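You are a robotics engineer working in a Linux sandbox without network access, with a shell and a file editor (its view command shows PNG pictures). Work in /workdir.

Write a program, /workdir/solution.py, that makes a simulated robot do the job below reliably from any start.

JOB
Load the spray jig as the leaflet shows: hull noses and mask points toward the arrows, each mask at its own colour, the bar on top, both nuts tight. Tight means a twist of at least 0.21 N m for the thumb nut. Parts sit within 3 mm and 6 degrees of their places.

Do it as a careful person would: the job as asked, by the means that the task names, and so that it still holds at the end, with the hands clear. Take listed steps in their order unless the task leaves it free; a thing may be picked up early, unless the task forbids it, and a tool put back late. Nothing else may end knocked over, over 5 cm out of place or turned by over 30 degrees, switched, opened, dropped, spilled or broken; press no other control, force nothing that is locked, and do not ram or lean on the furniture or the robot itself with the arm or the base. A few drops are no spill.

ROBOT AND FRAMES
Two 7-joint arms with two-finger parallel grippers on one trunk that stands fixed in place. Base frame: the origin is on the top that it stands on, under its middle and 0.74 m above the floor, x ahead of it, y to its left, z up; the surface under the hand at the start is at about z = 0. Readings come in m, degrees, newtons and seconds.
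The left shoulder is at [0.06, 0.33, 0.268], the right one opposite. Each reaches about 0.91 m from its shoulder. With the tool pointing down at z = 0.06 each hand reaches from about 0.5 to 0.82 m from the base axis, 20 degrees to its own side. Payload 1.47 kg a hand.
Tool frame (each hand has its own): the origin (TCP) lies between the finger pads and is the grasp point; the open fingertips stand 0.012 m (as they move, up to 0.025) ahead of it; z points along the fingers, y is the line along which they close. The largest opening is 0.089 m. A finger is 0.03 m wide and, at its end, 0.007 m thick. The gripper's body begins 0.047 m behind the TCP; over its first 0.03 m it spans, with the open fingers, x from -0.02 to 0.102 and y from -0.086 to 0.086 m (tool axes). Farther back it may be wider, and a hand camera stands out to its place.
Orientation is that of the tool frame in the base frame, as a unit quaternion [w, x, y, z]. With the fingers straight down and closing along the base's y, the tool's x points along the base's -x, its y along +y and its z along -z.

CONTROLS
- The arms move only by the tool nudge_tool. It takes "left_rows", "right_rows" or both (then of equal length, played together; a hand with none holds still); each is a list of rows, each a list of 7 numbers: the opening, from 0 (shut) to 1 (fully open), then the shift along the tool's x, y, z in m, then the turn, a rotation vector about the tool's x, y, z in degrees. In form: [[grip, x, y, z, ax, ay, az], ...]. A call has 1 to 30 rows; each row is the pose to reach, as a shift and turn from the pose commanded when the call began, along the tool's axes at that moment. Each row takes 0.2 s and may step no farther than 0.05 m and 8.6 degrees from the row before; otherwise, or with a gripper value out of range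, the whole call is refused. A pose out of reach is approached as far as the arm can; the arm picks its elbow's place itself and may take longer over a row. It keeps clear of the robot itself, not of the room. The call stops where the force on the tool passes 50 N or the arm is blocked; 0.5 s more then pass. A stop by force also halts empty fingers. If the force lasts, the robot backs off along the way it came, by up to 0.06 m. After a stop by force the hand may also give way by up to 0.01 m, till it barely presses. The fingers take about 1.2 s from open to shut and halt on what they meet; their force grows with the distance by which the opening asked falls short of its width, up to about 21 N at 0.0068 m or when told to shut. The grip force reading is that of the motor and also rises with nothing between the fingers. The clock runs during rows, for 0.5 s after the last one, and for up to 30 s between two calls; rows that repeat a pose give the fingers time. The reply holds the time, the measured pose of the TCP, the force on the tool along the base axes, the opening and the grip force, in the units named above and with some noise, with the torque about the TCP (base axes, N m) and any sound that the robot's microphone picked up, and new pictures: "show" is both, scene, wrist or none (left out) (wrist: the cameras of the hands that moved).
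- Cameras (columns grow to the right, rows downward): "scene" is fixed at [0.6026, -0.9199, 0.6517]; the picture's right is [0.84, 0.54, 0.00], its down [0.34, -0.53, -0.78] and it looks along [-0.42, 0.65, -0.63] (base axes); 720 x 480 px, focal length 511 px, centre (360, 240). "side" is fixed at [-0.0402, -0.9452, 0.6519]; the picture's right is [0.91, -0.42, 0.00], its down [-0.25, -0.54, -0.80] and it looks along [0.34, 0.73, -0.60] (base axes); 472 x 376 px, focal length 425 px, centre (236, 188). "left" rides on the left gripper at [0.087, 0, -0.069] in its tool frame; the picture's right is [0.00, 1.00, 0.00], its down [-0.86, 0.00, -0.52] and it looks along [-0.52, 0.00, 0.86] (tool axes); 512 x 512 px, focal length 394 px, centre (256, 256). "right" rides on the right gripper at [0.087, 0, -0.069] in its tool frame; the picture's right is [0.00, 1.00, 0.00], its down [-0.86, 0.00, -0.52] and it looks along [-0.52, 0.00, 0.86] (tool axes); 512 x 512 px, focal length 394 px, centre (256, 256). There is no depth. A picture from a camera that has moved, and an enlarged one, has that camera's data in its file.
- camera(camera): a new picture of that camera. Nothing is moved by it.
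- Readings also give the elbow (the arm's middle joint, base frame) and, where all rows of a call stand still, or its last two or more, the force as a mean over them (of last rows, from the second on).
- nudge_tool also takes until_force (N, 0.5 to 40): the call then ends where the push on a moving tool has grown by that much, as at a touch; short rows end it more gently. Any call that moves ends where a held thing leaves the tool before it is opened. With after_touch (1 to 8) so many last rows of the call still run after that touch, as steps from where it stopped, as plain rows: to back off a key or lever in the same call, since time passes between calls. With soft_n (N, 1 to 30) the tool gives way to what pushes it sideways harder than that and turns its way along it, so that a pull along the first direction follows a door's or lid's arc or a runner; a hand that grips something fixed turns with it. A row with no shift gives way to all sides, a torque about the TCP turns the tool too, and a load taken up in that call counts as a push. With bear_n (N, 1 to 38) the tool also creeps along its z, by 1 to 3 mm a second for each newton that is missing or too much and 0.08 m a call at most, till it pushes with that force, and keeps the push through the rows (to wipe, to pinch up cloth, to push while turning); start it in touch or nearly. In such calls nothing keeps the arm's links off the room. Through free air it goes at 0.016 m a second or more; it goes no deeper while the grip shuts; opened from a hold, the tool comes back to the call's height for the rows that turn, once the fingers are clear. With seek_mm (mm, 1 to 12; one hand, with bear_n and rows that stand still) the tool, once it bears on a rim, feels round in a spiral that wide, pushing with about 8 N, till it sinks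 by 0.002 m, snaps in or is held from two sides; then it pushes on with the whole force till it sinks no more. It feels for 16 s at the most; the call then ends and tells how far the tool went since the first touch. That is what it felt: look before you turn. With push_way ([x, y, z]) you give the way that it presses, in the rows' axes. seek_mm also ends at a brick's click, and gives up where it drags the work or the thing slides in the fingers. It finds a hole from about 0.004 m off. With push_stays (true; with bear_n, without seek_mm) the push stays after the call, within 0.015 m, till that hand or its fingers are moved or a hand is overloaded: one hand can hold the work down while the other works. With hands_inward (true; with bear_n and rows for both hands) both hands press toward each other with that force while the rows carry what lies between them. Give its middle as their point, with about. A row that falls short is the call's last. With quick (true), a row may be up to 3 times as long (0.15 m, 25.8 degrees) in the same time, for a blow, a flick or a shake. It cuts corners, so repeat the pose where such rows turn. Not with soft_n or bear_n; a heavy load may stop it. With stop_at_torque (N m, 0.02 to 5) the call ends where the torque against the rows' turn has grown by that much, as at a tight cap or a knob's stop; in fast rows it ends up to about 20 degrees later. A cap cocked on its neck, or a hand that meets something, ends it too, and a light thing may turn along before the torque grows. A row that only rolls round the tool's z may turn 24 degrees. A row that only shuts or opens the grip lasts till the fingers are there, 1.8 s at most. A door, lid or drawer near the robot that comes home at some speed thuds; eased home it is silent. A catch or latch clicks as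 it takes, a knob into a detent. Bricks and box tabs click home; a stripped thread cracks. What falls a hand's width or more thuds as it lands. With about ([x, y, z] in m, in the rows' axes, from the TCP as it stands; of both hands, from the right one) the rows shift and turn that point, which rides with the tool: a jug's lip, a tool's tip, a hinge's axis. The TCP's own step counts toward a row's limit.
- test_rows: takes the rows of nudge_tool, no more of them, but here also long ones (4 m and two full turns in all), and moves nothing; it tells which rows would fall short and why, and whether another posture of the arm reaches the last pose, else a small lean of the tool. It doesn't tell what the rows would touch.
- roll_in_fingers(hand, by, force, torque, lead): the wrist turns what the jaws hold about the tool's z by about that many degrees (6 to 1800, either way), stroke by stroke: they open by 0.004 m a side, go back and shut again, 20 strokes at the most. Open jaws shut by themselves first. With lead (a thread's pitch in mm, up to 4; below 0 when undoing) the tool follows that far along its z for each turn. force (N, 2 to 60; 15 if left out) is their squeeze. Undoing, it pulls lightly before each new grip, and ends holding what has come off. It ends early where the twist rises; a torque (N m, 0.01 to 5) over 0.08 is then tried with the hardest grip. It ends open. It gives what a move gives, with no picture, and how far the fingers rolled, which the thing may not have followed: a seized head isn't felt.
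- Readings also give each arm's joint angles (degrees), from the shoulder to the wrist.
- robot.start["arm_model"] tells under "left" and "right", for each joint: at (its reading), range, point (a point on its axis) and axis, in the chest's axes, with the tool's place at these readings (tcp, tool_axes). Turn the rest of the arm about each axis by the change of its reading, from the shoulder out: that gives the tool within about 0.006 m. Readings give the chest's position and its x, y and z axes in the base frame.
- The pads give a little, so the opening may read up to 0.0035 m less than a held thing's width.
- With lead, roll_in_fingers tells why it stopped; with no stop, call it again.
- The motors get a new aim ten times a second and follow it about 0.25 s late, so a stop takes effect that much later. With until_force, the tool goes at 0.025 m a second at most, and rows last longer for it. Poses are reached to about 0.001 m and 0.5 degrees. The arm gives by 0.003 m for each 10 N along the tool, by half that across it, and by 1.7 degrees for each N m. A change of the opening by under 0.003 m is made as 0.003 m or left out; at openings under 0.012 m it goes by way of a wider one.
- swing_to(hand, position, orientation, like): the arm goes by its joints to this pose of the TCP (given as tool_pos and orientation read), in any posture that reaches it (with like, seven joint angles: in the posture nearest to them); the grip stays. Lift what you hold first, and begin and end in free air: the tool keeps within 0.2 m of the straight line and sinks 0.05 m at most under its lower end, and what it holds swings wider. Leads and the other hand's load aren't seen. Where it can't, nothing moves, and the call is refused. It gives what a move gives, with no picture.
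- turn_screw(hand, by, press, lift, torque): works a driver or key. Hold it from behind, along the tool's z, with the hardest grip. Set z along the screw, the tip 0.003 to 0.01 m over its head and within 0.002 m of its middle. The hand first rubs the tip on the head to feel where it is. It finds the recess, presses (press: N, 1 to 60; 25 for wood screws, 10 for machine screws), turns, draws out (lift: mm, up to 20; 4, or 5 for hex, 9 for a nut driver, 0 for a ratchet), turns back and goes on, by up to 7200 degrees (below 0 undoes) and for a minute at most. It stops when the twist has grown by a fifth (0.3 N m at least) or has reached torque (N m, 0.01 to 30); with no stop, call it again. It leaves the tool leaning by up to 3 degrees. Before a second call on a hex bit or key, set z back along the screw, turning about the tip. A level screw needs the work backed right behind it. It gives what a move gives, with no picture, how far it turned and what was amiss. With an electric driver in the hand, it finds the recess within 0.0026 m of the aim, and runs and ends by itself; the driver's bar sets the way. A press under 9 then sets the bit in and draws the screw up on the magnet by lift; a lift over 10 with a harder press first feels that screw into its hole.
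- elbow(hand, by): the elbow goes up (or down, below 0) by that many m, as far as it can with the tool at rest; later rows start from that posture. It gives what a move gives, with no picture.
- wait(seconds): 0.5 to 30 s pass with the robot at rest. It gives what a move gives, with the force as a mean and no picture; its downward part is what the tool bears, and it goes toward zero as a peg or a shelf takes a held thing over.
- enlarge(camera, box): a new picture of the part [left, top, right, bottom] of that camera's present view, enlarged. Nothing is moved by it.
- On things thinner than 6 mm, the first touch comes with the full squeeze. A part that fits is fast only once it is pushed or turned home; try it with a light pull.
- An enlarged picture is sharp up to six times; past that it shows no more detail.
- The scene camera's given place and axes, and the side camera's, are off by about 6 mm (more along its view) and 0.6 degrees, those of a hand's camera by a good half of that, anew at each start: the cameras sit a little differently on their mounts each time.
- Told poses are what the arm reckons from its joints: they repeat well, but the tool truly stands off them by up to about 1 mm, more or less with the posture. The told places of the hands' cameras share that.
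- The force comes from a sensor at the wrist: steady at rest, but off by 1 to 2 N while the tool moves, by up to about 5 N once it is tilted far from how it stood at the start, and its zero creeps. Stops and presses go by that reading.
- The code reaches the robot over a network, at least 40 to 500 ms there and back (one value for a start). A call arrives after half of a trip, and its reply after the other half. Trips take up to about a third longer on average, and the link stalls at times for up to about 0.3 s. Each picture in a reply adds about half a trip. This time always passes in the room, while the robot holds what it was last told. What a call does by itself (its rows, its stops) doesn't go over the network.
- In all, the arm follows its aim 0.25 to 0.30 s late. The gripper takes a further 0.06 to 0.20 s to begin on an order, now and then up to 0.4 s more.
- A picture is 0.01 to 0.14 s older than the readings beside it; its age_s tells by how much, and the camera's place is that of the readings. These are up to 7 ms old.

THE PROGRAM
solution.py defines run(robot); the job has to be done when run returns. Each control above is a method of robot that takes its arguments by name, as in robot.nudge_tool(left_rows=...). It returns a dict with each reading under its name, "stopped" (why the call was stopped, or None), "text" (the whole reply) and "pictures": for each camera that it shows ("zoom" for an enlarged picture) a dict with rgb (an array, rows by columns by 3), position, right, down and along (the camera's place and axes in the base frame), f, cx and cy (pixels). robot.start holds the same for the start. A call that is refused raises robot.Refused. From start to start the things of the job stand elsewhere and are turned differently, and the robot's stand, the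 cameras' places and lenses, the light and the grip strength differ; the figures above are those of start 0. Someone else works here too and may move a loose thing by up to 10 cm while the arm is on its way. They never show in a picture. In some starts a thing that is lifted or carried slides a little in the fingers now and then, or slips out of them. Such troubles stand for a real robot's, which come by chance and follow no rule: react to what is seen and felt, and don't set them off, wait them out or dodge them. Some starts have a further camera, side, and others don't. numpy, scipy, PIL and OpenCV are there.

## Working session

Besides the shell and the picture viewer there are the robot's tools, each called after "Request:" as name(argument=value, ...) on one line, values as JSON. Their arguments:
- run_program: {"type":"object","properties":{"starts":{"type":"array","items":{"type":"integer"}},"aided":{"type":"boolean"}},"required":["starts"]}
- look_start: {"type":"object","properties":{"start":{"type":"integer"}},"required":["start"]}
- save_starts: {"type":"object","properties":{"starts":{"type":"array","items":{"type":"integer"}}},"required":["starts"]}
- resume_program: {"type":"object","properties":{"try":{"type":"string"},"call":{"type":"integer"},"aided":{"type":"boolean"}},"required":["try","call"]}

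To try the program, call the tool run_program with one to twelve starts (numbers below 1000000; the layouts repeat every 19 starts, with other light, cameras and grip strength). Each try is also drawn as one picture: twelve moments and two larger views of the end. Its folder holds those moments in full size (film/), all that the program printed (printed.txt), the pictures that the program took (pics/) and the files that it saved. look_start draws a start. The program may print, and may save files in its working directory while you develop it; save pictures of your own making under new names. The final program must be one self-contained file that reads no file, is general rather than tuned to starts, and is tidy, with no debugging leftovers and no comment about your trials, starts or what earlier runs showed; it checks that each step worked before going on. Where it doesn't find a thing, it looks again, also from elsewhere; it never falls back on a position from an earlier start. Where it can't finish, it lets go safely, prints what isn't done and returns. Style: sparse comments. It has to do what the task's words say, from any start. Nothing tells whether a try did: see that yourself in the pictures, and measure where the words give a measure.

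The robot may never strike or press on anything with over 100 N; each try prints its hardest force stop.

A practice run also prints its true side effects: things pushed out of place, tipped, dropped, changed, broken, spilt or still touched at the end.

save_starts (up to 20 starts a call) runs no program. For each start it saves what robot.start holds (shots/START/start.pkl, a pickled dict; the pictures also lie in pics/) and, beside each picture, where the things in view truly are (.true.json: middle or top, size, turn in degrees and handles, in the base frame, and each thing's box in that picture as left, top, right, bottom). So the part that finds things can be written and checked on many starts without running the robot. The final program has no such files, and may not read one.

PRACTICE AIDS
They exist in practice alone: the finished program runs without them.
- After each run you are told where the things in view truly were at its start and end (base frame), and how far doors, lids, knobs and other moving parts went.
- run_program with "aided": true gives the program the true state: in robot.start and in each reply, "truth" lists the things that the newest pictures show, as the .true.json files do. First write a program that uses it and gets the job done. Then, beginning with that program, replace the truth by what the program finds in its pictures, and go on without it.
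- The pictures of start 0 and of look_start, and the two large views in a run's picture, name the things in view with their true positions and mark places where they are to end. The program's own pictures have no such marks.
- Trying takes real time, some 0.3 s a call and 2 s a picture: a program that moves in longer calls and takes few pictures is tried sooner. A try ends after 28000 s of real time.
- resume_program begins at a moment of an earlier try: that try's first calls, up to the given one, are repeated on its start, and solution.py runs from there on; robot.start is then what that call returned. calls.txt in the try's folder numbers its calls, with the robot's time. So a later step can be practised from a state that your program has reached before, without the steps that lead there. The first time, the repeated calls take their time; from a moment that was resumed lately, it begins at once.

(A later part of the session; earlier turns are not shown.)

```bash
cd /workdir && cat src/28_room.py src/30_rig.py
```

```text
# ---------------------------------------------------------------- the room

def box(place, corners):
    low, high = corners.min(0), corners.max(0)
    return place @ frame((low + high) / 2), (high - low) / 2


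class Room:
    """The table's edges and the tall things on it. Until it is surveyed, all but its near part is barred."""

    def __init__(self):
        self.back, self.left, self.right = 0.64, 0.485, -0.6
        self.leaflet = None
        self.jars = []

    def survey(self, views):
        score, place = search(views, LEAFLET, (0.3, -0.4), (0.7, 0.4), turns=(-0.5, 0.5))[0]
        if score < 0.5:
            raise Trouble("the leaflet isn't in sight")
        view = max(views, key=lambda v: v.shown.mean() - abs(v.camera[1, 3] - place[1, 3]))
        self.leaflet = fit(view, LEAFLET.edges, place, leeway(6, 0.1, 0.01, 2), 0.012).pose
        views = [view.without(self.screen()) for view in views]
        run, along = np.arange(0.3, 0.95, 2 * MM), np.arange(0.1, 0.6, 0.005)
        self.left, self.right = table_edge(views, 1, run + 0.1, along), table_edge(views, 1, -run - 0.1, along)
        self.back = table_edge(views, 0, run + 0.28, np.arange(-0.8, self.left - 0.02, 0.005))
        self.jars = [place for score, place in search(views, JAR, *self.bounds(0.15), count=5) if score > 0.5]

    def screen(self):
        return [carry(self.leaflet, LEAFLET.corners)]

    def open_at(self, point):
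        """Whether a loose thing could lie there."""
        low, high = self.bounds()
        x, y, _ = carry(inv(self.leaflet), point)
        return np.all(low < point[:2]) and np.all(point[:2] < high) and not (0 < x < 0.19 and abs(y) < 0.21)

    def bounds(self, near=-0.04):
        return np.array([near, self.right]), np.array([self.back, self.left])

    def tall(self):
        far = np.array([2, 2, 2.0])
        boxes = [(flat(self.back + 2, 0), far), (flat(0, self.left + 2), far),
                 (flat(0, self.right - 2.15), far * (1, 1, 0.14))]
        if self.leaflet is None:
            return boxes + [(flat(2.42, 0), far * (1, 1, 0.135))]
        card = self.leaflet @ frame(axes=ry(LEAN))
        return boxes + [box(card, grid((-8, 8), (-216, 216), 0, 332)),
                        box(self.leaflet, grid((100, 190), (-150, 150), 0, 130)),
                        *(box(jar, JAR.corners) for jar in self.jars)]

# ---------------------------------------------------------------- moving the robot

PARK = np.radians([0, -25, 0, 75, 0, 100, 0])
CLEAR, FLOOR = 0.098, 0.088
LEVEL = 20 * DEG
TRAVEL = np.array([1, 1, 1, 1, 1, 1, 0.4])


def between(a, b, step, turn=8 * DEG, first=False):
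    """Frames along the straight way from a to b."""
    d = six_of(inv(a) @ b)
    n = int(max(1, np.ceil(np.linalg.norm(d[:3]) / step), np.ceil(np.linalg.norm(d[3:]) / turn)))
    return [a @ small(d * i / n) for i in range(0 if first else 1, n + 1)]


class Rig:
    """The robot, with moves that are planned clear of the room."""

    def __init__(self, robot, room):
        self.robot, self.room, self.state = robot, room, robot.start
        self.arms = {hand: Arm(robot.start, hand) for hand in HANDS}
        self.aim = {hand: self.tool(hand) for hand in HANDS}
        self.grip = dict.fromkeys(HANDS, 1.0)
        self.rng = np.random.default_rng(0)

    def call(self, name, **args):
        try:
            reply = getattr(self.robot, name)(**args)
        except self.robot.Refused as refusal:
            raise Trouble(f"{name} was refused: {refusal}") from None
        if "left_tool_pos" in reply:
            self.state = reply
        return reply

    def tool(self, hand):
        w, x, y, z = self.state[f"{hand}_orientation"]
        return frame(self.state[f"{hand}_tool_pos"], Rotation.from_quat([x, y, z, w]).as_matrix())

    def joints(self, hand):
        return np.radians(self.state[f"{hand}_joint angles"])

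    def width(self, hand):
        return self.state[f"{hand}_width"]

    def gripping(self, hand):
        return self.state[f"{hand}_grasp_force"] > 6

    def picture(self, hand):
        reply = self.call("nudge_tool", **{f"{hand}_rows": [[self.grip[hand], 0, 0, 0, 0, 0, 0]]}, show="wrist")
        return reply["pictures"][hand]

    def space(self, hand, shape=None, other_parked=False):
        other = other_hand(hand)
        balls = self.arms[other].balls(PARK if other_parked else self.joints(other), hand_balls(FULL_OPENING))
        return Space(self.arms[hand], self.room.tall(), np.vstack([TRUNK, np.concatenate(balls, 1)[0]]),
                     np.vstack([arm.column for arm in self.arms.values()]),
                     hand_balls(self.width(hand)) if shape is None else shape)

    def play(self, hand, frames, **guard):
        """Goes through frames in one call; tells why it was stopped, if it was."""
        steps = [six_of(inv(self.aim[hand]) @ f) for f in frames]
        rows = [[self.grip[hand], *map(float, d[:3]), *map(float, d[3:] / DEG)] for d in steps]
        stopped = self.call("nudge_tool", **{f"{hand}_rows": rows}, **guard)["stopped"]
        # The commanded pose isn't told, so it is tracked and drawn toward the measured one.
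        miss = six_of(inv(frames[-1]) @ self.tool(hand))
        share = 1.0 if stopped or "soft_n" in guard or np.linalg.norm(miss[:3]) > 3 * MM else 0.4
        self.aim[hand] = frames[-1] @ small(share * miss)
        return stopped

    def glide(self, hand, *targets, step=0.03, hold=1):
        """Moves through free air along straight lines."""
        frames = [self.aim[hand]]
        for target in targets:
            frames += between(frames[-1], target, step)
        frames = frames[1:] + [targets[-1]] * hold
        for part in np.array_split(np.array(frames), int(np.ceil(len(frames) / 20))):
            stopped = self.play(hand, part)
            distance, angle = apart(self.tool(hand), part[-1])
            if stopped or distance > 8 * MM or angle > 4 * DEG:
                raise Trouble(stopped or f"the {hand} hand fell short")

    def settle(self, hand, target, distance=0.6 * MM, angle=0.4 * DEG):
        for _ in range(5):
            self.glide(hand, target)
            if np.all(np.less(apart(self.tool(hand), target), (distance, angle))):
                return

    def feel(self, hand, target, force, step=0.005, **guard):
        """Creeps toward target till the tool meets something; tells how far short it stopped."""
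        frames = between(self.aim[hand], target, max(step, apart(self.aim[hand], target)[0] / 28))
        self.play(hand, frames, until_force=force, **guard)
        return self.tool(hand)[2, 3] - target[2, 3]

    def jaws(self, hand, opening):
        self.grip[hand] = float(np.clip(opening / FULL_OPENING, 0, 1))
        if abs(self.width(hand) - opening) > MM:
            self.call("nudge_tool", **{f"{hand}_rows": [[self.grip[hand], 0, 0, 0, 0, 0, 0]]})
        return self.width(hand)

    def roll(self, hand, degrees, pitch, twist):
        reply = self.call("roll_in_fingers", hand=hand, by=degrees, lead=pitch, torque=twist, force=30)
        self.aim[hand], self.grip[hand] = self.tool(hand), self.width(hand) / FULL_OPENING
        return reply

    def turn_back(self, hand, target):
        """Rolls the open hand to a frame on its own axis, the way that unwinds the wrist."""
        angle = yaw_of(inv(self.aim[hand]) @ target)
        wrist = self.joints(hand)[6]
        angle = min((angle, angle - np.sign(angle) * 2 * np.pi), key=lambda a: abs(wrist + a * self.arms[hand].sense))
        self.glide(hand, self.aim[hand] @ flat(0, 0, angle / 2), target)

    def swing(self, hand, q):
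        target = self.arms[hand].tool(q)
        x, y, z, w = map(float, Rotation.from_matrix(target[:3, :3]).as_quat())
        reply = self.call("swing_to", hand=hand, position=target[:3, 3].tolist(), orientation=[w, x, y, z],
                          like=np.degrees(q).tolist())
        self.aim[hand] = self.tool(hand)
        if reply["stopped"]:
            raise Halt(reply["stopped"])

    def rise(self, hand):
        """Draws the hand straight up till it is above everything low."""
        balls = hand_balls(self.width(hand))
        lack = CLEAR + 0.006 - (carry(self.tool(hand), balls[:, :3])[:, 2] - balls[:, 3]).min()
        if lack > 0.004:
            self.glide(hand, raised(self.tool(hand), lack), hold=0)

    def travel(self, hand, goal, load=None):
        """Takes the hand to a posture; a load, given as balls, is kept level."""
        if load is None:
            self.rise(hand)
        shape = hand_balls(self.width(hand)) if load is None else np.vstack([hand_balls(self.width(hand)), load])
        reason = f"no free way for the {hand} arm"
        for attempt in range(4):
            if np.abs(goal - self.joints(hand)).max() < 3 * DEG:
                return
            path = self.space(hand, shape).route(self.joints(hand), goal, FLOOR, self.rng,
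                                                 np.pi if load is None else LEVEL, direct=attempt == 0)
            if path is None:
                continue
            try:
                for a, b in zip(path, path[1:]):
                    for q in self.stages(hand, a, b):
                        self.swing(hand, q)
                        if np.abs(q - self.joints(hand)).max() > 25 * DEG:
                            raise Trouble(f"the {hand} arm took another posture")
                return
            except Halt:
                raise
            except Trouble as trouble:
                reason = str(trouble)
        raise Trouble(reason)

    def stages(self, hand, a, b):
        """Splits a straight joint move into swings that keep the tool near a straight line."""
        way = self.arms[hand].chain(np.linspace(a, b, 9))[0][-1]
        bulge = np.linalg.norm(way - np.linspace(way[0], way[-1], 9), axis=1).max()
        if np.abs(b - a).max() < 100 * DEG and bulge < 0.12 and way[:, 2].min() > way[[0, -1], 2].min() - 0.03:
            return [b]
        return self.stages(hand, a, (a + b) / 2) + self.stages(hand, (a + b) / 2, b)

    def park(self, hand):
        if apart(self.tool(hand), self.arms[hand].tool(PARK))[0] > 0.01:
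            self.travel(hand, PARK)

    def effort(self, hand, q):
        return 0.3 * np.abs(q - self.joints(hand)) @ TRAVEL

    def reach(self, hand, targets):
        """Takes the empty hand to whichever of the tool frames is easiest."""
        q = np.vstack([self.arms[hand].postures(target, 15 * DEG) for target in targets])
        cost = self.space(hand).strain(q) + self.effort(hand, q)
        if not np.isfinite(cost).any():
            raise Trouble(f"the {hand} hand can't get there")
        self.travel(hand, q[cost.argmin()])
```

```bash
cd /workdir && sed -n 1,420p src/40_job.py
```

```text
# ---------------------------------------------------------------- the job

HOVER, NEAR = 0.105, 0.04
HULL_FLOOR, MASK_FLOOR, BAR_FLOOR, BAR_TOP, NUT_REST = 0.014, 0.0275, 0.0565, 0.0685, 0.076
PITCH = 1.25
TWISTS = (0.3, 0.3, 0.27, 0.25, 0.235)
PINCH = frame((0, 0, 0.018))


@dataclass
class Plan:
    """A way to move a part: the postures are those over it, after the lift, and over its goal."""
    cost: float
    hand: str
    grip: np.ndarray
    goal: int
    over: np.ndarray
    lifted: np.ndarray
    arrived: np.ndarray


def hover_over(goal, part):
    return raised(goal, max(HOVER - goal[2, 3], part.handling.depth + 0.035))


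def descent(goal, part, grip):
    return between(hover_over(goal, part) @ grip, goal @ grip, 0.035, first=True)


def approach(part, grip):
    """Tool frames for the first look at a part, for the last look, and for taking it."""
    low, last = part.pose @ grip, part.pose @ frame((0, 0, NEAR)) @ grip
    aside = frame(part.handling.peek * low[:3, 0] * (1, 1, 0))
    return aside @ raised(last, HOVER - NEAR), last, low


def squeeze(opening, frames, boxes):
    """The cost of taking the hand through frames among low things."""
    shape = hand_balls(opening)
    return float(crowding(box_gap(np.stack([np.c_[carry(f, shape[:, :3]), shape[:, 3]] for f in frames]), boxes).min()))


def looking_down(x, y, z, yaws):
    return [fingers_down(x, y, z, yaw) @ inv(MOUNT) for yaw in yaws]


def distinct(plans, count):
    """The cheapest plans that differ from each other."""
    kept = []
    for plan in sorted(plans, key=lambda p: p.cost):
        unlike = (np.abs(np.r_[plan.lifted - k.lifted, plan.arrived - k.arrived]).max() > 25 * DEG for k in kept)
        if len(kept) < count and plan.cost < np.inf and all(unlike):
            kept.append(plan)
    return kept


class Job:
    def __init__(self, robot):
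        self.room = Room()
        self.rig = Rig(robot, self.room)
        self.eyes = {hand: Eye() for hand in HANDS}
        self.hulls = [Part(HULL, BY_SIDES) for _ in NESTS]
        self.masks = {colour: Part(kind, BY_KNOB) for colour, kind in MASKS.items()}
        self.bar = Part(BAR, BY_MIDDLE)
        self.nuts = [Part(NUT, BY_RIM) for _ in range(2)]
        self.parts = [self.bar, *self.masks.values(), *self.hulls, *self.nuts]
        self.jig, self.jig_lost = None, False
        self.nest_of = {}
        self.tried, self.tight = [], []
        self.held = None

    def do(self):
        views = self.persist(self.survey)
        for hand in HANDS:
            self.persist(self.calibrate, hand)
        self.room.survey(views)
        self.take_stock(views)
        for parts in (self.hulls, list(self.masks.values()), [self.bar]):
            for _ in parts:
                self.persist(self.load, parts)
        for _ in self.nuts:
            self.persist(self.tighten, self.persist(self.load, self.nuts))

    def persist(self, step, *args, attempts=12):
        for attempt in range(attempts):
            try:
                return step(*args, attempt=attempt)
            except Trouble as trouble:
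                print(f"{step.__name__}: {trouble}")
                self.let_go()
        raise Trouble(f"{step.__name__} failed {attempts} times")

    def seats(self, part):
        """Where in the jig a part may go."""
        def at(parts, y):
            return [p.seat for p in parts if p.seat is not None and abs(p.seat[1, 3] - y * MM) < 0.02]

        if part.kind is HULL:
            return [flat(0, y * MM, 0, HULL_FLOOR) for y in NESTS if not at(self.hulls, y)]
        if part.kind is BAR:
            return [flat(0, 0, yaw * DEG, BAR_FLOOR) for yaw in (-90, 90)]
        if part.kind is NUT:
            return [flat(0, y * MM, yaw * DEG, NUT_REST) for y in (-STUD, STUD) if not at(self.nuts, y)
                    for yaw in (0, 90, 180, 270)]
        hull, = at(self.hulls, self.nest_of[part.kind.name])
        return [flat(0.6 * hull[0, 3], hull[1, 3], 0, MASK_FLOOR)]

    def undone(self):
        return ([f"{part.kind.name} not in place" for part in self.parts if part.seat is None]
                + ["nut not tight" for nut in self.nuts if nut.seat is not None and nut not in self.tight])

    # ------------------------------------------------------------ looking

    def look(self, hand):
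        picture = self.rig.picture(hand)
        return View(self.eyes[hand], picture, self.rig.tool(hand)[:3, 3], self.rig.width(hand))

    def withdraw(self):
        for hand in sorted(HANDS, key=lambda hand: -abs(self.rig.tool(hand)[1, 3])):
            self.rig.park(hand)

    def overview(self):
        """Pictures from high above, with the jaws open and shut so as to see past them."""
        self.withdraw()
        views = []
        for hand in HANDS:
            for opening in (FULL_OPENING, 0.0):
                self.rig.jaws(hand, opening)
                views.append(self.look(hand))
        return views

    def vantages(self):
        """Closer views over the whole table, one after the other."""
        low, high = self.room.bounds(0.0)
        for y in np.linspace(high[1] - 0.12, low[1] + 0.12, 5):
            hand = HANDS[bool(y < 0)]
            self.rig.park(other_hand(hand))
            for x in (0.18, high[0] - 0.14):
                try:
                    self.rig.jaws(hand, FULL_OPENING)
                    self.rig.reach(hand, looking_down(x, y, 0.5, np.arange(0, 360, 30) * DEG))
                except Trouble:
                    continue
                yield [self.look(hand)]

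    def survey(self, attempt):
        views = self.overview()
        self.room.survey(views)
        self.find_jig(views, 0.65)
        return views

    def find_jig(self, overview, needed, turns=None):
        for views in chain([overview], self.vantages()):
            views = [view.without(self.room.screen()) for view in views]
            score, place = search(views, JIG, *self.room.bounds(), turns=turns)[0]
            if score > needed:
                self.jig_lost = False
                return self.set_jig(place)
        raise Trouble("the jig isn't in sight")

    def set_jig(self, place):
        self.jig = flat(*place[:2, 3], yaw_of(place), place[2, 3])
        for part in self.parts:
            if part.seat is not None:
                part.pose = self.jig @ part.seat

    def take_stock(self, views, heights=(0.0,)):
        """Finds the parts whose poses aren't known."""
        views = [view.without(self.room.screen()) for view in views]
        for part in self.parts:
            if part.pose is None:
                part.pose = next(iter(self.spot(part, views, *self.room.bounds(), heights)), None)

    def outlines(self, kinds, but=None):
        return [p.outline() for p in self.parts if p is not but and p.pose is not None and p.kind in kinds]

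    def spot(self, part, views, low, high, heights):
        """Likely poses of a part, the best first; other parts that could pass for it are left out."""
        views = [view.without(self.outlines([HULL] if part.kind is HULL else [*MASKS.values(), part.kind], part))
                 for view in views]
        found = sorted((one for z in heights for one in search(views, part.kind, low, high, z, 2)), key=lambda f: -f[0])
        return [pose for score, pose in found
                if score > (0.86 if part.kind is NUT else 0.62) and self.room.open_at(pose[:3, 3])]

    def find(self, parts):
        """Looks for the parts over the whole table, then from elsewhere."""
        for part in self.parts:
            if part.seat is None:
                part.pose = None
        overview = self.overview()
        if self.jig_lost:
            self.find_jig(overview, 0.45, yaw_of(self.jig) + np.array([-0.7, 0.7]))
        for views in chain([overview], self.vantages()):
            self.take_stock(views)
            self.take_stock(views, (0.02, 0.04))
            if all(part.pose is not None for part in parts):
                return

    def calibrate(self, hand, attempt):
        """Looks at the empty jig from several sides, to learn the camera's mount and the nests' colours."""
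        if attempt:
            self.find_jig(self.overview(), 0.65)
        self.rig.park(other_hand(hand))
        self.rig.jaws(hand, FULL_OPENING)
        views, places = [], []
        first = yaw_of(self.rig.tool(hand)) + attempt * 25 * DEG
        for turn, z in ((-100, 0.2), (-20, 0.14), (20, 0.21), (100, 0.16), (180, 0.19)):
            yaws = first + (turn + np.array([0, -20, 20])) * DEG
            try:
                self.rig.reach(hand, [fingers_down(*self.jig[:2, 3], z, yaw) @ flat(-0.01, 0) for yaw in yaws])
            except Trouble:
                continue
            views.append(self.look(hand))
            middle, yaw = self.jig[:2, 3], yaw_of(self.jig)
            places.append(search(views[-1:], JIG, middle - 0.022, middle + 0.022, turns=(yaw - 0.08, yaw + 0.08))[0][1])
        if len(views) < 3:
            raise Trouble(f"the {hand} hand can't get over the jig")
        self.set_jig(calibrate(views, JIG, places))
        arrows = np.stack([carry(self.jig, grid((62, 66, 70, 74), (y - 4, y, y + 4), 14.2)) for y in NESTS])
        for colour, mask in MASKS.items():
            match = np.multiply(*mosaic(views, [view.likeness(colour, 1.5) for view in views], arrows))
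            self.nest_of[mask.name] = NESTS[match.mean(1).argmax()]
        if len(set(self.nest_of.values())) < len(NESTS):
            raise Trouble("the arrows' colours are unclear")

    def see_jig(self, view):
        """Measures the jig, by the bar once that is on it."""
        if self.bar.seat is None:
            view, edges = view.without(self.outlines([HULL, BAR, NUT, *MASKS.values()])), JIG.edges
        else:
            view, edges = view.without(self.outlines([NUT])), placed(self.bar.seat, BAR.edges)
        seen = fit(view, edges, self.jig, leeway(1.2, 0.5, 0.1, 0.5), 0.0025)
        if seen.support < 0.6:
            loose = fit(view, edges, self.jig, leeway(5, 0.5, 0.1, 3), 0.008)
            seen = loose if loose.support > seen.support + 0.08 else seen
        if seen.support < 0.38:
            self.jig_lost = True
            raise Trouble("the jig isn't where it was")
        self.set_jig(seen.pose)

    def see_stud(self, view, seat):
        guess = self.jig @ flat(*seat[:2, 3])
        seen = fit(view, STUD_TIP, guess, leeway(1.2, 0.2, 0.05, 0.01), 0.0025)
        if seen.support > 0.5:
            self.set_jig(frame((seen.pose - guess)[:3, 3]) @ self.jig)

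    def see_loose(self, view, part):
        """Finds a part near where it was last seen and measures it: lying flat, or else leaning on something."""
        last, edges, turn = part.pose, part.kind.edges, part.kind.turns
        low, high = last[:2, 3] - 0.13, last[:2, 3] + 0.13
        guesses = [place @ flat(0, 0, yaw * DEG) for place in self.spot(part, [view], low, high, (0.0,))[:1]
                   for yaw in (0, -4, 4)]
        seen = best_fit(view, edges, guesses, leeway(3, 0.5, 0.3, 4 * turn))
        if seen.support < (0.6 if part.kind is NUT else 0.78):
            places = self.spot(part, [view], low, high, np.arange(0, 0.08, 0.013))[:3]
            guesses = [last] + [place @ small(np.r_[0, 0, 0, tilt, 0] * 10 * DEG) for place in places
                                for tilt in ((0, 0), (1, 0), (-1, 0), (0, 1), (0, -1))]
            loose = best_fit(view, edges, guesses, leeway(4, 6, 8, 5 * turn), 0.005)
            seen = loose if loose.support > seen.support + 0.1 else seen
        part.pose = seen.pose if seen.support > 0.5 else None
        if part.pose is None:
            raise Trouble(f"the {part.kind.name} isn't where it was")
        if part.kind is NUT:
            part.pose = part.pose @ flat(0, 0, yaw_of(inv(part.pose) @ last))
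        elif part.kind is BAR and abs(yaw_of(inv(part.pose) @ last)) > np.pi / 2:
            part.pose = part.pose @ flat(0, 0, np.pi)

    def see_held(self, view, part):
        """Measures how a part sits in the fingers; it can sag and swivel between them."""
        pinch = part.grip @ PINCH
        edges, guess = placed(inv(pinch), part.kind.edges), view.tool @ PINCH
        swivel = {BY_KNOB: 3, BY_RIM: 0.01}.get(part.handling, 0.6)
        freedom = np.r_[0.6 * MM, 0.6 * MM, 2 * MM, np.array([0.6, 2, swivel]) * DEG]
        guesses = [guess @ small((0, 0, sag * MM, 0, tilt * DEG, 0)) for sag in (0, 3, 6, -3) for tilt in (0, -4, 4)]
        seen = best_fit(view, edges, guesses, freedom, 0.003)
        if seen.support < 0.65:
            loose = best_fit(view, edges, guesses, freedom * (8, 2, 3, 3, 5, 3), 0.007)
            seen = loose if loose.support > seen.support + 0.1 else seen
        if seen.support < 0.5:
            raise Trouble(f"the {part.kind.name} has shifted in the fingers")
        part.pose = seen.pose @ inv(pinch)
        part.grip = inv(part.pose) @ view.tool

    # ------------------------------------------------------------ planning

    def clutter(self, part):
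        """Boxes round the low things that the fingers must miss when they take a part."""
        return [box(self.jig, corners) for corners in FIXTURES] + [
            box(other.pose, other.kind.corners) for other in self.parts if other is not part and other.pose is not None]

    def laden(self, hand, part, grip):
        return self.rig.space(hand, np.vstack([hand_balls(part.handling.width), part.balls(grip)]), True)

    def setbacks(self, part):
        """The plans that have failed on a part where it lies."""
        return [plan for place, plan in self.tried if np.linalg.norm((place - part.pose)[:3, 3]) < 0.02]

    def options(self, hand, part, grip, goals, over, lifted, cost):
        plans, studs = [], [box(self.jig, corners) for corners in STUDS]
        for n, goal in enumerate(goals):
            way = descent(goal, part, grip)
            arrived, _, strain = self.laden(hand, part, grip).stands(way)
            total = (cost[:, None] + strain + 0.8 * np.abs(lifted[:, None] - arrived) @ TRAVEL
                     + squeeze(part.handling.release, way, studs))
            for i, j in zip(*np.unravel_index(np.argsort(total, None)[:60], total.shape)):
                plans.append(Plan(total[i, j], hand, grip, n, over[i], lifted[i], arrived[j]))
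        return plans

    def feasible(self, part, plans, count, tries):
        for plan in distinct(plans, count):
            space = self.laden(plan.hand, part, plan.grip)
            if space.route(plan.lifted, plan.arrived, FLOOR, self.rig.rng, LEVEL, tries):
                return plan
        return None

    def plan(self, part, goals):
        """Chooses the hand, the grip and the goal for a part; what has failed before counts against a choice."""
        opening, plans = part.handling.opening, []
        grips = [(cost + squeeze(opening, between(*approach(part, grip)[1:], 0.01), self.clutter(part)), grip)
                 for cost, grip in part.handling.grips]
        for cost, grip in sorted(grips, key=lambda pair: pair[0]):
            if cost == np.inf:
                break
            plan = self.feasible(part, [plan for plan in plans if plan.cost < cost + 3], 10, 0)
            if plan:
                return plan
            first, last, low = approach(part, grip)
            way = between(first, last, 0.04, first=True) + [low, last, raised(last, HOVER - NEAR)]
            for hand in HANDS:
                over, lifted, strain = self.rig.space(hand, hand_balls(opening), True).stands(way)
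                strain += cost + 0.5 * self.rig.effort(hand, over)
                for failed in self.setbacks(part):
                    if failed.hand == hand:
                        strain += 1 + 2 * (failed.grip is grip) + 3 * (np.abs(over - failed.over).max(1) < 25 * DEG)
                if len(over):
                    plans += self.options(hand, part, grip, goals, over, lifted, strain)
        return self.feasible(part, plans, 25, 0) or self.feasible(part, plans, 8, 150)

    def clearings(self, part):
        """Free places on the table, within easy reach, where a part can be put down and taken anew."""
        spots = floor_grid(np.arange(0.22, 0.52, 0.03), np.arange(-0.42, 0.45, 0.03), 0.01).reshape(-1, 3)
        gap = box_gap(np.c_[spots, np.zeros(len(spots))][:, None], self.room.tall() + self.clutter(part))
        usable = (gap > part.kind.corners[:, 0].max() + 0.03) & (np.linalg.norm(spots - part.pose[:3, 3], axis=1) > 0.08)
        spots = sorted(spots[usable], key=lambda spot: np.hypot(spot[0] - 0.4, spot[1] - 0.5 * part.pose[1, 3]))
        return [flat(x, y, yaw * DEG) for x, y, _ in spots[:9:3] for yaw in (0, 90, 180, 270)]

    # ------------------------------------------------------------ handling

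    def load(self, parts, attempt):
        """Puts one more of the parts in its place."""
        parts = [part for part in parts if part.seat is None]
        if self.jig_lost or attempt % 4 == 3 or any(part.pose is None for part in parts):
            self.find(parts)
        seen = sorted((part for part in parts if part.pose is not None), key=self.urgency)
        for part in seen:
            seats = self.seats(part)
            plan = self.plan(part, [self.jig @ seat for seat in seats])
            if plan and (len(self.setbacks(part)) < 4 or not self.relay(part)):
                self.take(part, plan)
                self.convey(plan.hand, part, self.jig @ seats[plan.goal])
                self.insert(plan.hand, part, seats[plan.goal])
                self.check_seat(plan.hand, part, seats[plan.goal])
                return part
            if plan or self.relay(part):
                raise Trouble(f"the {part.kind.name} had to be put down on the way")
        raise Trouble(f"the {parts[0].kind.name} " + ("is out of reach" if seen else "isn't in sight"))

    def urgency(self, part):
        """What lies on the jig goes first, then what lies closest to an arm's foot."""
        reach = min(np.linalg.norm((part.pose[:3, 3] - arm.shoulder)[:2]) for arm in self.rig.arms.values())
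        return len(self.setbacks(part)) // 3, part.pose[2, 3] < 0.003, reach

    def relay(self, part):
        """Takes a part up, to be put down where it is easier to get at."""
        goals = self.clearings(part)
        plan = self.plan(part, goals)
        if plan:
            self.take(part, plan)
            self.held = (plan.hand, part, goals[plan.goal])
        return plan is not None

    def take(self, part, plan):
        rig, hand, name, planned = self.rig, plan.hand, part.kind.name, part.pose
        self.tried.append((planned, plan))
        rig.park(other_hand(hand))
        rig.rise(hand)
        rig.jaws(hand, part.handling.opening)
        rig.travel(hand, plan.over)
        self.see_loose(self.look(hand), part)
        distance, angle = apart(planned, part.pose)
        if distance > 0.012 or angle > 12 * DEG or abs(tilt_of(part.pose) - tilt_of(planned)) > 4 * DEG:
            self.tried.pop()
            raise Trouble(f"the {name} lies otherwise than planned for")
        _, last, low = approach(part, plan.grip)
        rig.glide(hand, raised(last, HOVER - NEAR), last)
        view = self.look(hand)
        if fit(view, part.kind.edges, part.pose, leeway(0.8, 0.5, 0.3, 0.8), 0.002).support < 0.5:
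            self.see_loose(view, part)
            raise Trouble(f"the {name} has been moved")
        rig.settle(hand, last)
        if rig.feel(hand, low, 5) > 2 * MM:
            raise Trouble(f"the fingers didn't get down to the {name}")
        rig.settle(hand, low, 0.8 * MM)
        if abs(rig.jaws(hand, 0.0) - part.handling.width) > 2.5 * MM:
            rig.jaws(hand, part.handling.opening)
            raise Trouble(f"the grip on the {name} is wrong")
        part.grip, self.held = plan.grip, (hand, part, part.pose)
        rig.glide(hand, last, raised(last, HOVER - NEAR))
        self.see_held(self.look(hand), part)

    def convey(self, hand, part, goal):
        here = self.rig.joints(hand)[None]
        plans = self.options(hand, part, part.grip, [goal], here, here, np.zeros(1))
        plan = self.feasible(part, plans, 12, 0) or self.feasible(part, plans, 6, 300)
        if plan is None:
            raise Trouble(f"no way to carry the {part.kind.name}")
        self.rig.travel(hand, plan.arrived, part.balls(part.grip))

    def insert(self, hand, part, seat):
```

```bash
cd /workdir && sed -n 420,580p src/40_job.py; echo ------; cat dbg.py; echo ------; cat t16.py; echo -----; cat lib.py; echo ----; cat vw.py; cat lg.sh
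```

```text
    def insert(self, hand, part, seat):
        """Aims by the pictures and lowers the part by touch, till it goes all the way down."""
        rig, how = self.rig, part.handling
        for x, y in how.trials:
            rig.glide(hand, hover_over(self.jig @ seat, part) @ part.grip)
            view = self.look(hand)
            self.see_held(view, part)
            self.see_jig(view)
            if part.kind is NUT:
                self.see_stud(view, seat)
            goal = self.jig @ seat @ flat(x * MM, y * MM)
            above = raised(goal, how.depth + 0.01)
            rig.glide(hand, above @ part.grip)
            self.see_held(self.look(hand), part)
            rig.settle(hand, above @ part.grip, 0.4 * MM, 0.2 * DEG)
            height = rig.feel(hand, raised(goal, -0.004) @ part.grip, 5, 0.0025) - 0.004
            if not self.holds(hand, part):
                raise Trouble(f"the {part.kind.name} slipped out")
            if height < 0.003:
                part.pose, self.held = self.jig @ seat, None
                rig.jaws(hand, how.release)
                return
            print(f"the {part.kind.name} stopped {height / MM:.0f} mm above its place")
            rig.glide(hand, raised(rig.tool(hand), 0.012))
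        raise Trouble(f"the {part.kind.name} doesn't go in")

    def holds(self, hand, part):
        return abs(self.rig.width(hand) - part.handling.width) < 0.004 and self.rig.gripping(hand)

    def check_seat(self, hand, part, seat):
        self.rig.glide(hand, raised(self.rig.tool(hand), 0.085))
        view = self.look(hand)
        self.see_jig(view)
        if part.kind is NUT:
            view = view.without(self.outlines([NUT], part))
        seen = fit(view, part.kind.edges, self.jig @ seat, leeway(1.5, 1.5, 1, 2 * part.kind.turns))
        part.pose, off = seen.pose, six_of(inv(self.jig @ seat) @ seen.pose)
        if (seen.support < 0.55 or np.hypot(*off[:2]) > 2.2 * MM or off[2] > 2.5 * MM
                or np.hypot(*off[3:5]) > 3 * DEG or abs(off[5]) > 4 * DEG):
            raise Trouble(f"the {part.kind.name} doesn't sit right")
        part.seat = seat @ flat(*off[:2]) if part.kind is HULL else seat.copy()

    def let_go(self):
        """Puts down what is still held, and lifts the hands clear."""
        for _ in range(3):
            try:
                if self.held:
                    self.put_down(*self.held)
                for hand in HANDS:
                    self.rig.rise(hand)
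                return
            except Trouble as trouble:
                print(f"letting go: {trouble}")

    def put_down(self, hand, part, place):
        rig = self.rig
        if not self.holds(hand, part):
            part.pose = self.held = None
            return
        bottom = carry(rig.tool(hand) @ inv(part.grip), part.kind.corners)[:, 2].min()
        if np.linalg.norm((rig.tool(hand) @ inv(part.grip) - place)[:2, 3]) > 0.03:
            rig.glide(hand, raised(rig.tool(hand), max(0, HOVER - bottom)))
            self.convey(hand, part, place)
        if rig.tool(hand)[2, 3] > (raised(place, 0.05) @ part.grip)[2, 3]:
            rig.glide(hand, raised(place, 0.05) @ part.grip)
        rig.feel(hand, raised(place, -0.006) @ part.grip, 4, 0.003)
        rig.jaws(hand, part.handling.opening)
        part.pose, self.held = place, None

    # ------------------------------------------------------------ the nuts

    def rolling_stand(self, nut):
        """The hand, posture and grip that leave the most room to roll a nut."""
        plans = []
        for hand in HANDS:
            space = self.rig.space(hand, hand_balls(BY_RIM.release), True)
            for yaw in np.arange(0, 360, 45):
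                grip = grip_at(0, 27.1, yaw)
                low = frame(nut.pose[:3, 3]) @ grip
                turned = [low @ flat(0, 0, turn) for turn in np.r_[30:91:30, 60:-91:-30] * DEG]
                over, _, strain = space.stands([raised(low, 0.07), raised(low, 0.03), low, *turned])
                cost = strain + 0.5 * self.rig.effort(hand, over) + 0.5 * over[:, 6] ** 2
                for failed in self.setbacks(nut):
                    cost += (failed.hand == hand) * (1 + 3 * (np.abs(over - failed.over).max(1) < 25 * DEG))
                plans += [Plan(c, hand, grip, 0, q, q, q) for c, q in zip(cost, over)]
        if not plans:
            raise Trouble("no room to turn the nut")
        return min(plans, key=lambda plan: plan.cost)

    def see_nut(self, hand, nut):
        """Measures how high a nut stands on its stud."""
        view = self.look(hand)
        self.see_jig(view)
        seen = best_fit(view, NUT.edges, [raised(nut.pose, dz) for dz in (0, -0.004, 0.004)],
                        leeway(0.7, 3, 0.3, 0.01), 0.003)
        if seen.support < 0.5:
            raise Trouble("the nut isn't seen on its stud")
        height = seen.pose[2, 3]
        nut.seat[2, 3] = np.clip(height - self.jig[2, 3], BAR_TOP, NUT_REST + 0.002)
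        self.set_jig(frame((seen.pose - nut.pose)[:3, 3] * (1, 1, 0)) @ self.jig)
        return height - self.jig[2, 3]

    def tighten(self, nut, attempt):
        rig = self.rig
        if self.jig_lost:
            self.find([])
        plan = self.rolling_stand(nut)
        hand = plan.hand
        self.tried.append((nut.pose, plan))
        rig.park(other_hand(hand))
        rig.rise(hand)
        rig.jaws(hand, BY_RIM.release)
        rig.travel(hand, plan.over)
        height = self.see_nut(hand, nut)

        def hold():
            return flat(*nut.pose[:2, 3], z=max(height, BAR_TOP)) @ plan.grip

        rig.glide(hand, raised(hold(), 0.02))
        if rig.feel(hand, hold(), 5) > 2 * MM:
            raise Trouble("the fingers didn't get down to the nut")
        twists, tight = list(TWISTS), False
        while twists and not tight:
            rig.settle(hand, hold(), 0.4 * MM)
            reply = rig.roll(hand, 540, PITCH, twists.pop(0) if height < BAR_TOP - MM else twists[0])
            height -= max(reply["fingers rolled"], 90) / 360 * PITCH * MM
            tight = "torque asked" in (reply["stopped"] or "")
            if reply["stopped"] and not tight:
                break
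            rig.turn_back(hand, hold())
        rig.glide(hand, raised(rig.tool(hand), 0.07))
        nut.seat[2, 3] = max(height, BAR_TOP)
        if self.see_nut(hand, nut) > BAR_TOP + 2 * MM:
            raise Trouble("the nut hasn't gone down")
        if not tight:
            raise Trouble("the nut's twist stayed too low")
        self.tight.append(nut)


def run(robot):
    job = Job(robot)
    try:
        job.do()
    except Trouble as trouble:
        print(f"Giving up: {trouble}")
    job.let_go()
    try:
        job.withdraw()
    except Trouble as trouble:
        print(f"The hands stay just above the work: {trouble}")
    print("Not done: " + ", ".join(job.undone()) if job.undone() else "The jig is loaded and both nuts are tight.")
------


# ---------------------------------------------------------------- DEBUG
import pickle, time, functools
np.set_printoptions(precision=1, suppress=True, linewidth=200)
import builtins
def log(*a):
    with open('log.txt', 'a') as f: builtins.print(*a, file=f)
def print(*a):
    log('>>>', *a); builtins.print(*a)
DBG = dict(n=0, truth=None, k=0, job=None)
def _note(r):
    return ' | '.join(l for l in r['text'].split('\n') if not any(l.startswith(p) for p in('t:','left_','right_','chest','head','left joints','right joints')))
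_call = Rig.call
def call(self, name, **a):
    DBG['n'] += 1
    try:
        r = _call(self, name, **a)
    except Trouble as t:
        log('   #%d REFUSED %s' % (DBG['n'], t)); raise
    if r.get('truth'): DBG['truth'] = r['truth']
    n = _note(r).replace('the force on the tool changed by as much as was asked; the commanded pose now lies on the row\'s line, as far along as the tool got', 'touch')
    if n.strip(' |') and not n.startswith('pictures'): log('   #%d t=%.0f %s: %s' % (DBG['n'], self.state['t'], name, n[:260]))
    return r
Rig.call = call
def truth_of(part):
    best = None
    for t in DBG['truth'] or []:
        key = {'hull': 'casting', 'bar': 'clamp bar', 'nut': 'thumb nut', 'jig': 'spray jig'}.get(part[0], part[0].replace(' ', ' spray '))
        if t['name'].endswith(key) and 'centre' in t:
            P = flat(*t['centre'][:2], (t['yaw'] - 90) * DEG, t['foot_top_z'][0])
            P = P @ {'jig': flat(-.005, 0), 'hull': flat(.004, 0), 'bar': flat(0, 0, np.pi / 2)}.get(part[0], np.eye(4))
            d = np.linalg.norm((P - part[1])[:3, 3])
            if best is None or d < best[0]: best = (d, P)
    if best is None: return ''
    e = six_of(inv(best[1]) @ part[1])
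    return 'err %s %s' % (e[:3] / MM, e[3:] / DEG)
_look = Job.look
def look(self, hand):
    v = _look(self, hand); DBG['k'] += 1
    st = {k: x for k, x in self.rig.state.items() if k != 'pictures'}
    pickle.dump(dict(pic=self.rig.state['pictures'][hand], state=st, hand=hand, error=v.eye.error, cast=v.eye.cast, jig=self.jig, n=DBG['n'],
                     parts=[(p.kind.name, p.pose, p.grip, p.seat) for p in self.parts]), open('v%03d.pkl' % DBG['k'], 'wb'))
    return v
Job.look = look
_fit = fit
def fit(view, edges, guess, *a, **k):
    f = _fit(view, edges, guess, *a, **k)
    name = [K.name for K in (LEAFLET, JIG, HULL, BAR, NUT, *MASKS.values()) if K.edges is edges][0]
    d = six_of(inv(guess) @ f.pose)
    log('      v%03d fit %s %.2f moved %s %s %s' % (DBG['k'], name, f.support, d[:3] / MM, d[3:] / DEG, truth_of((name, f.pose))))
    return f
def traced(cls, name, show=lambda r: ''):
    fn = getattr(cls, name)
    @functools.wraps(fn)
    def w(self, *a, **k):
        rig = self.rig if cls is Job else self
        what = ' '.join(x.kind.name if isinstance(x, Part) else x if isinstance(x, str) else '' for x in a).strip()
        t0 = time.process_time()
        if cls is Job: log('#%d t=%.0f %s %s %s' % (DBG['n'], rig.state['t'], name, what, k or ''))
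        r = fn(self, *a, **k)
        if show(r): log('   #%d %s -> %s (%.1fs)' % (DBG['n'], name, show(r), time.process_time() - t0))
        return r
    setattr(cls, name, w)
for n in ('survey', 'calibrate', 'load', 'take', 'convey', 'insert', 'tighten', 'find', 'relay', 'put_down'): traced(Job, n)
traced(Job, 'plan', lambda p: p and '%s %.1f grip %s yaw %.0f goal %d' % (p.hand, p.cost, p.grip[:3, 3] / MM, yaw_of(p.grip) / DEG, p.goal))
traced(Rig, 'roll', lambda r: 'left %s right %s' % (np.round(r['left_joint angles']), np.round(r['right_joint angles'])))
traced(Rig, 'feel', lambda r: '%.1f mm' % (r / MM))
------
from lib import *
import geo
class R: pass
def overview(i,job):
    L,d=layout(i); V=[]
    for h in HANDS:
        for k in '01':
            raw,st,_=pickle.load(open(d+h+k+'.pkl','rb')); V.append(View(job.eyes[h],raw,st[h+'_tool_pos'],st[h+'_width']))
    return L,V,st
def setup(i):
    r=R(); r.start=geo.start(i); job=Job(r); L,V,st=overview(i,job); job.rig.state=st
    job.overview=lambda:V; job.take_stock(job.survey(0)); return job,L
if __name__=='__main__':
  jit=float(sys.argv[2]); rng=np.random.default_rng(5)
  for i in range(int(sys.argv[1]),19,2):
    job,L=setup(i); s=f'{i} '; t0=time.time()
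    hs=[flat(0,y*MM,0,.014) for y in NESTS]
    todo=[(p,hs) for p in sorted(job.hulls,key=job.elbow_room)]+[(p,[flat(0,y*MM,0,.0275)]) for p,y in zip(job.masks.values(),NESTS)]+[(job.bar,[flat(0,0,a*DEG,.0565) for a in(-90,90)])]
    ns=[flat(0,y*MM,a*DEG,.076) for y in(-148,148) for a in(0,90,180,270)]; todo+=[(p,ns) for p in job.nuts]
    for p,seats in todo:
        if p.pose is None: s+='MISSING '; continue
        if jit and p is not job.bar:
            P0=p.pose
            for _ in range(50):
                p.pose=P0@flat(0,0,an:=rng.uniform(0,7))@flat(jit,0,-an+rng.uniform(-.5,.5)*(p.kind is not NUT))
                pts=np.c_[p.outline(),np.zeros(8)][None]; 
                if box_gap(pts,job.room.tall()+job.clutter(p)+[box(job.jig,JIG.corners)])[0]>.02 and job.elbow_room(p)>.13 and p.pose[0,3]>.04 and p.pose[1,3]>job.room.right+.06: break
            else: p.pose=P0
        pl=job.plan(p,[job.jig@x for x in seats],0)
        if pl is None:
            pl=job.plan(p,job.clearings(p),0); s+=f'{p.kind.name[0]}:'+('RELAY ' if pl else f'FAIL{p.pose[:2,3]} '); p.pose=None; continue
        s+=f'{p.kind.name[0]}:{pl.hand[0]}{pl.cost:.0f}'+('p' if abs(pl.grip[2,0])>.1 else '')+' '
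        p.seat=seats[pl.goal]; p.pose=job.jig@p.seat
        if p.kind is HULL: hs.pop(pl.goal)
        if p.kind is NUT: ns[:]=[x for x in ns if x[1,3]!=p.seat[1,3]]; h,q,y=job.rolling_stand(p); s+=f'{h[0]}{np.degrees(q).round().astype(int).tolist()} '.replace(', ',',')
    print(s,f'{time.time()-t0:.0f}s',flush=True)
-----
import glob,pickle,json,time,sys
for f in sorted(glob.glob('/workdir/src/*.py')): exec(compile(open(f).read(),f,'exec'))
from lay import layout
from mont import mont
np.set_printoptions(precision=2,suppress=True,linewidth=200)
def pose(t): return flat(*t['centre'][:2],(t['yaw']-90)*DEG)
def true0(i):
    out=[]
    for f in glob.glob(f"/workdir/shots/{i}/pics/*.true.json"): out+=json.load(open(f))["things"]
    return out
def true_pose(t):
    n=t['name']; P=pose(t); P[2,3]=t['foot_top_z'][0]
    if n=='spray jig': return P@flat(-.005,0)
    if 'cast' in n: return P@flat(.004,0)
    if 'bar' in n: return P@flat(0,0,np.pi/2)
    if 'leaf' in n: return P@flat(.0965,0,np.pi)
    return P
def draw(v,kind,P,z=1,im=None,col=(255,0,255)):
    if im is None:
        im=v.rgb[...,::-1].astype(np.uint8).copy(); im[v.shown<.5]=im[v.shown<.5]*.5+(60,0,0); im=cv2.resize(im,None,fx=z,fy=z,interpolation=cv2.INTER_CUBIC)
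    pts=kind.edges[0][:,0] if len(kind.edges) else kind.spots[0][2]
    for q in v.pixels(carry(P,pts)): cv2.circle(im,tuple(int(a) for a in (q*z-.5)*16),12,col,-1,cv2.LINE_AA,4)
    return im
----
from lib import *
def load(run,k):
    d=pickle.load(open(f'runs/{run}/v{k:03d}.pkl','rb')); e=Eye(); e.error,e.cast=d['error'],d['cast']; h=d['hand']
    d['view']=View(e,d['pic'],d['state'][h+'_tool_pos'],d['state'][h+'_width']); d['truth']=d['state'].get('truth',[]); return d
def held(d):
    p=d['view'].tool[:3,3]
    return min((t for t in d['truth'] if 'jig' not in t['name']),key=lambda t:np.linalg.norm(np.array(t['centre'])-p))
if __name__=='__main__':
    for k in range(int(sys.argv[2]),int(sys.argv[3])+1):
        d=load(sys.argv[1],k); t=held(d); v=d['view']; h=d['hand']
        print(k,t['name'][-8:],'in tool',carry(inv(v.tool),t['centre'])/MM,'foot/top',np.array(t['foot_top_z'])/MM,'yaw',round(wrap(t['yaw']*DEG-yaw_of(v.tool))/DEG,1),'w',d['state'][h+'_width'],{k:x for k,x in t.items() if k not in('name','centre','yaw','foot_top_z','box','size')})
#!/bin/bash
# lg.sh run pattern before after
grep -n -B${3:-8} -A${4:-8} -m${5:-3} -- "$2" /workdir/runs/$1/log.txt | cut -d- -f2- | cut -c1-190
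```

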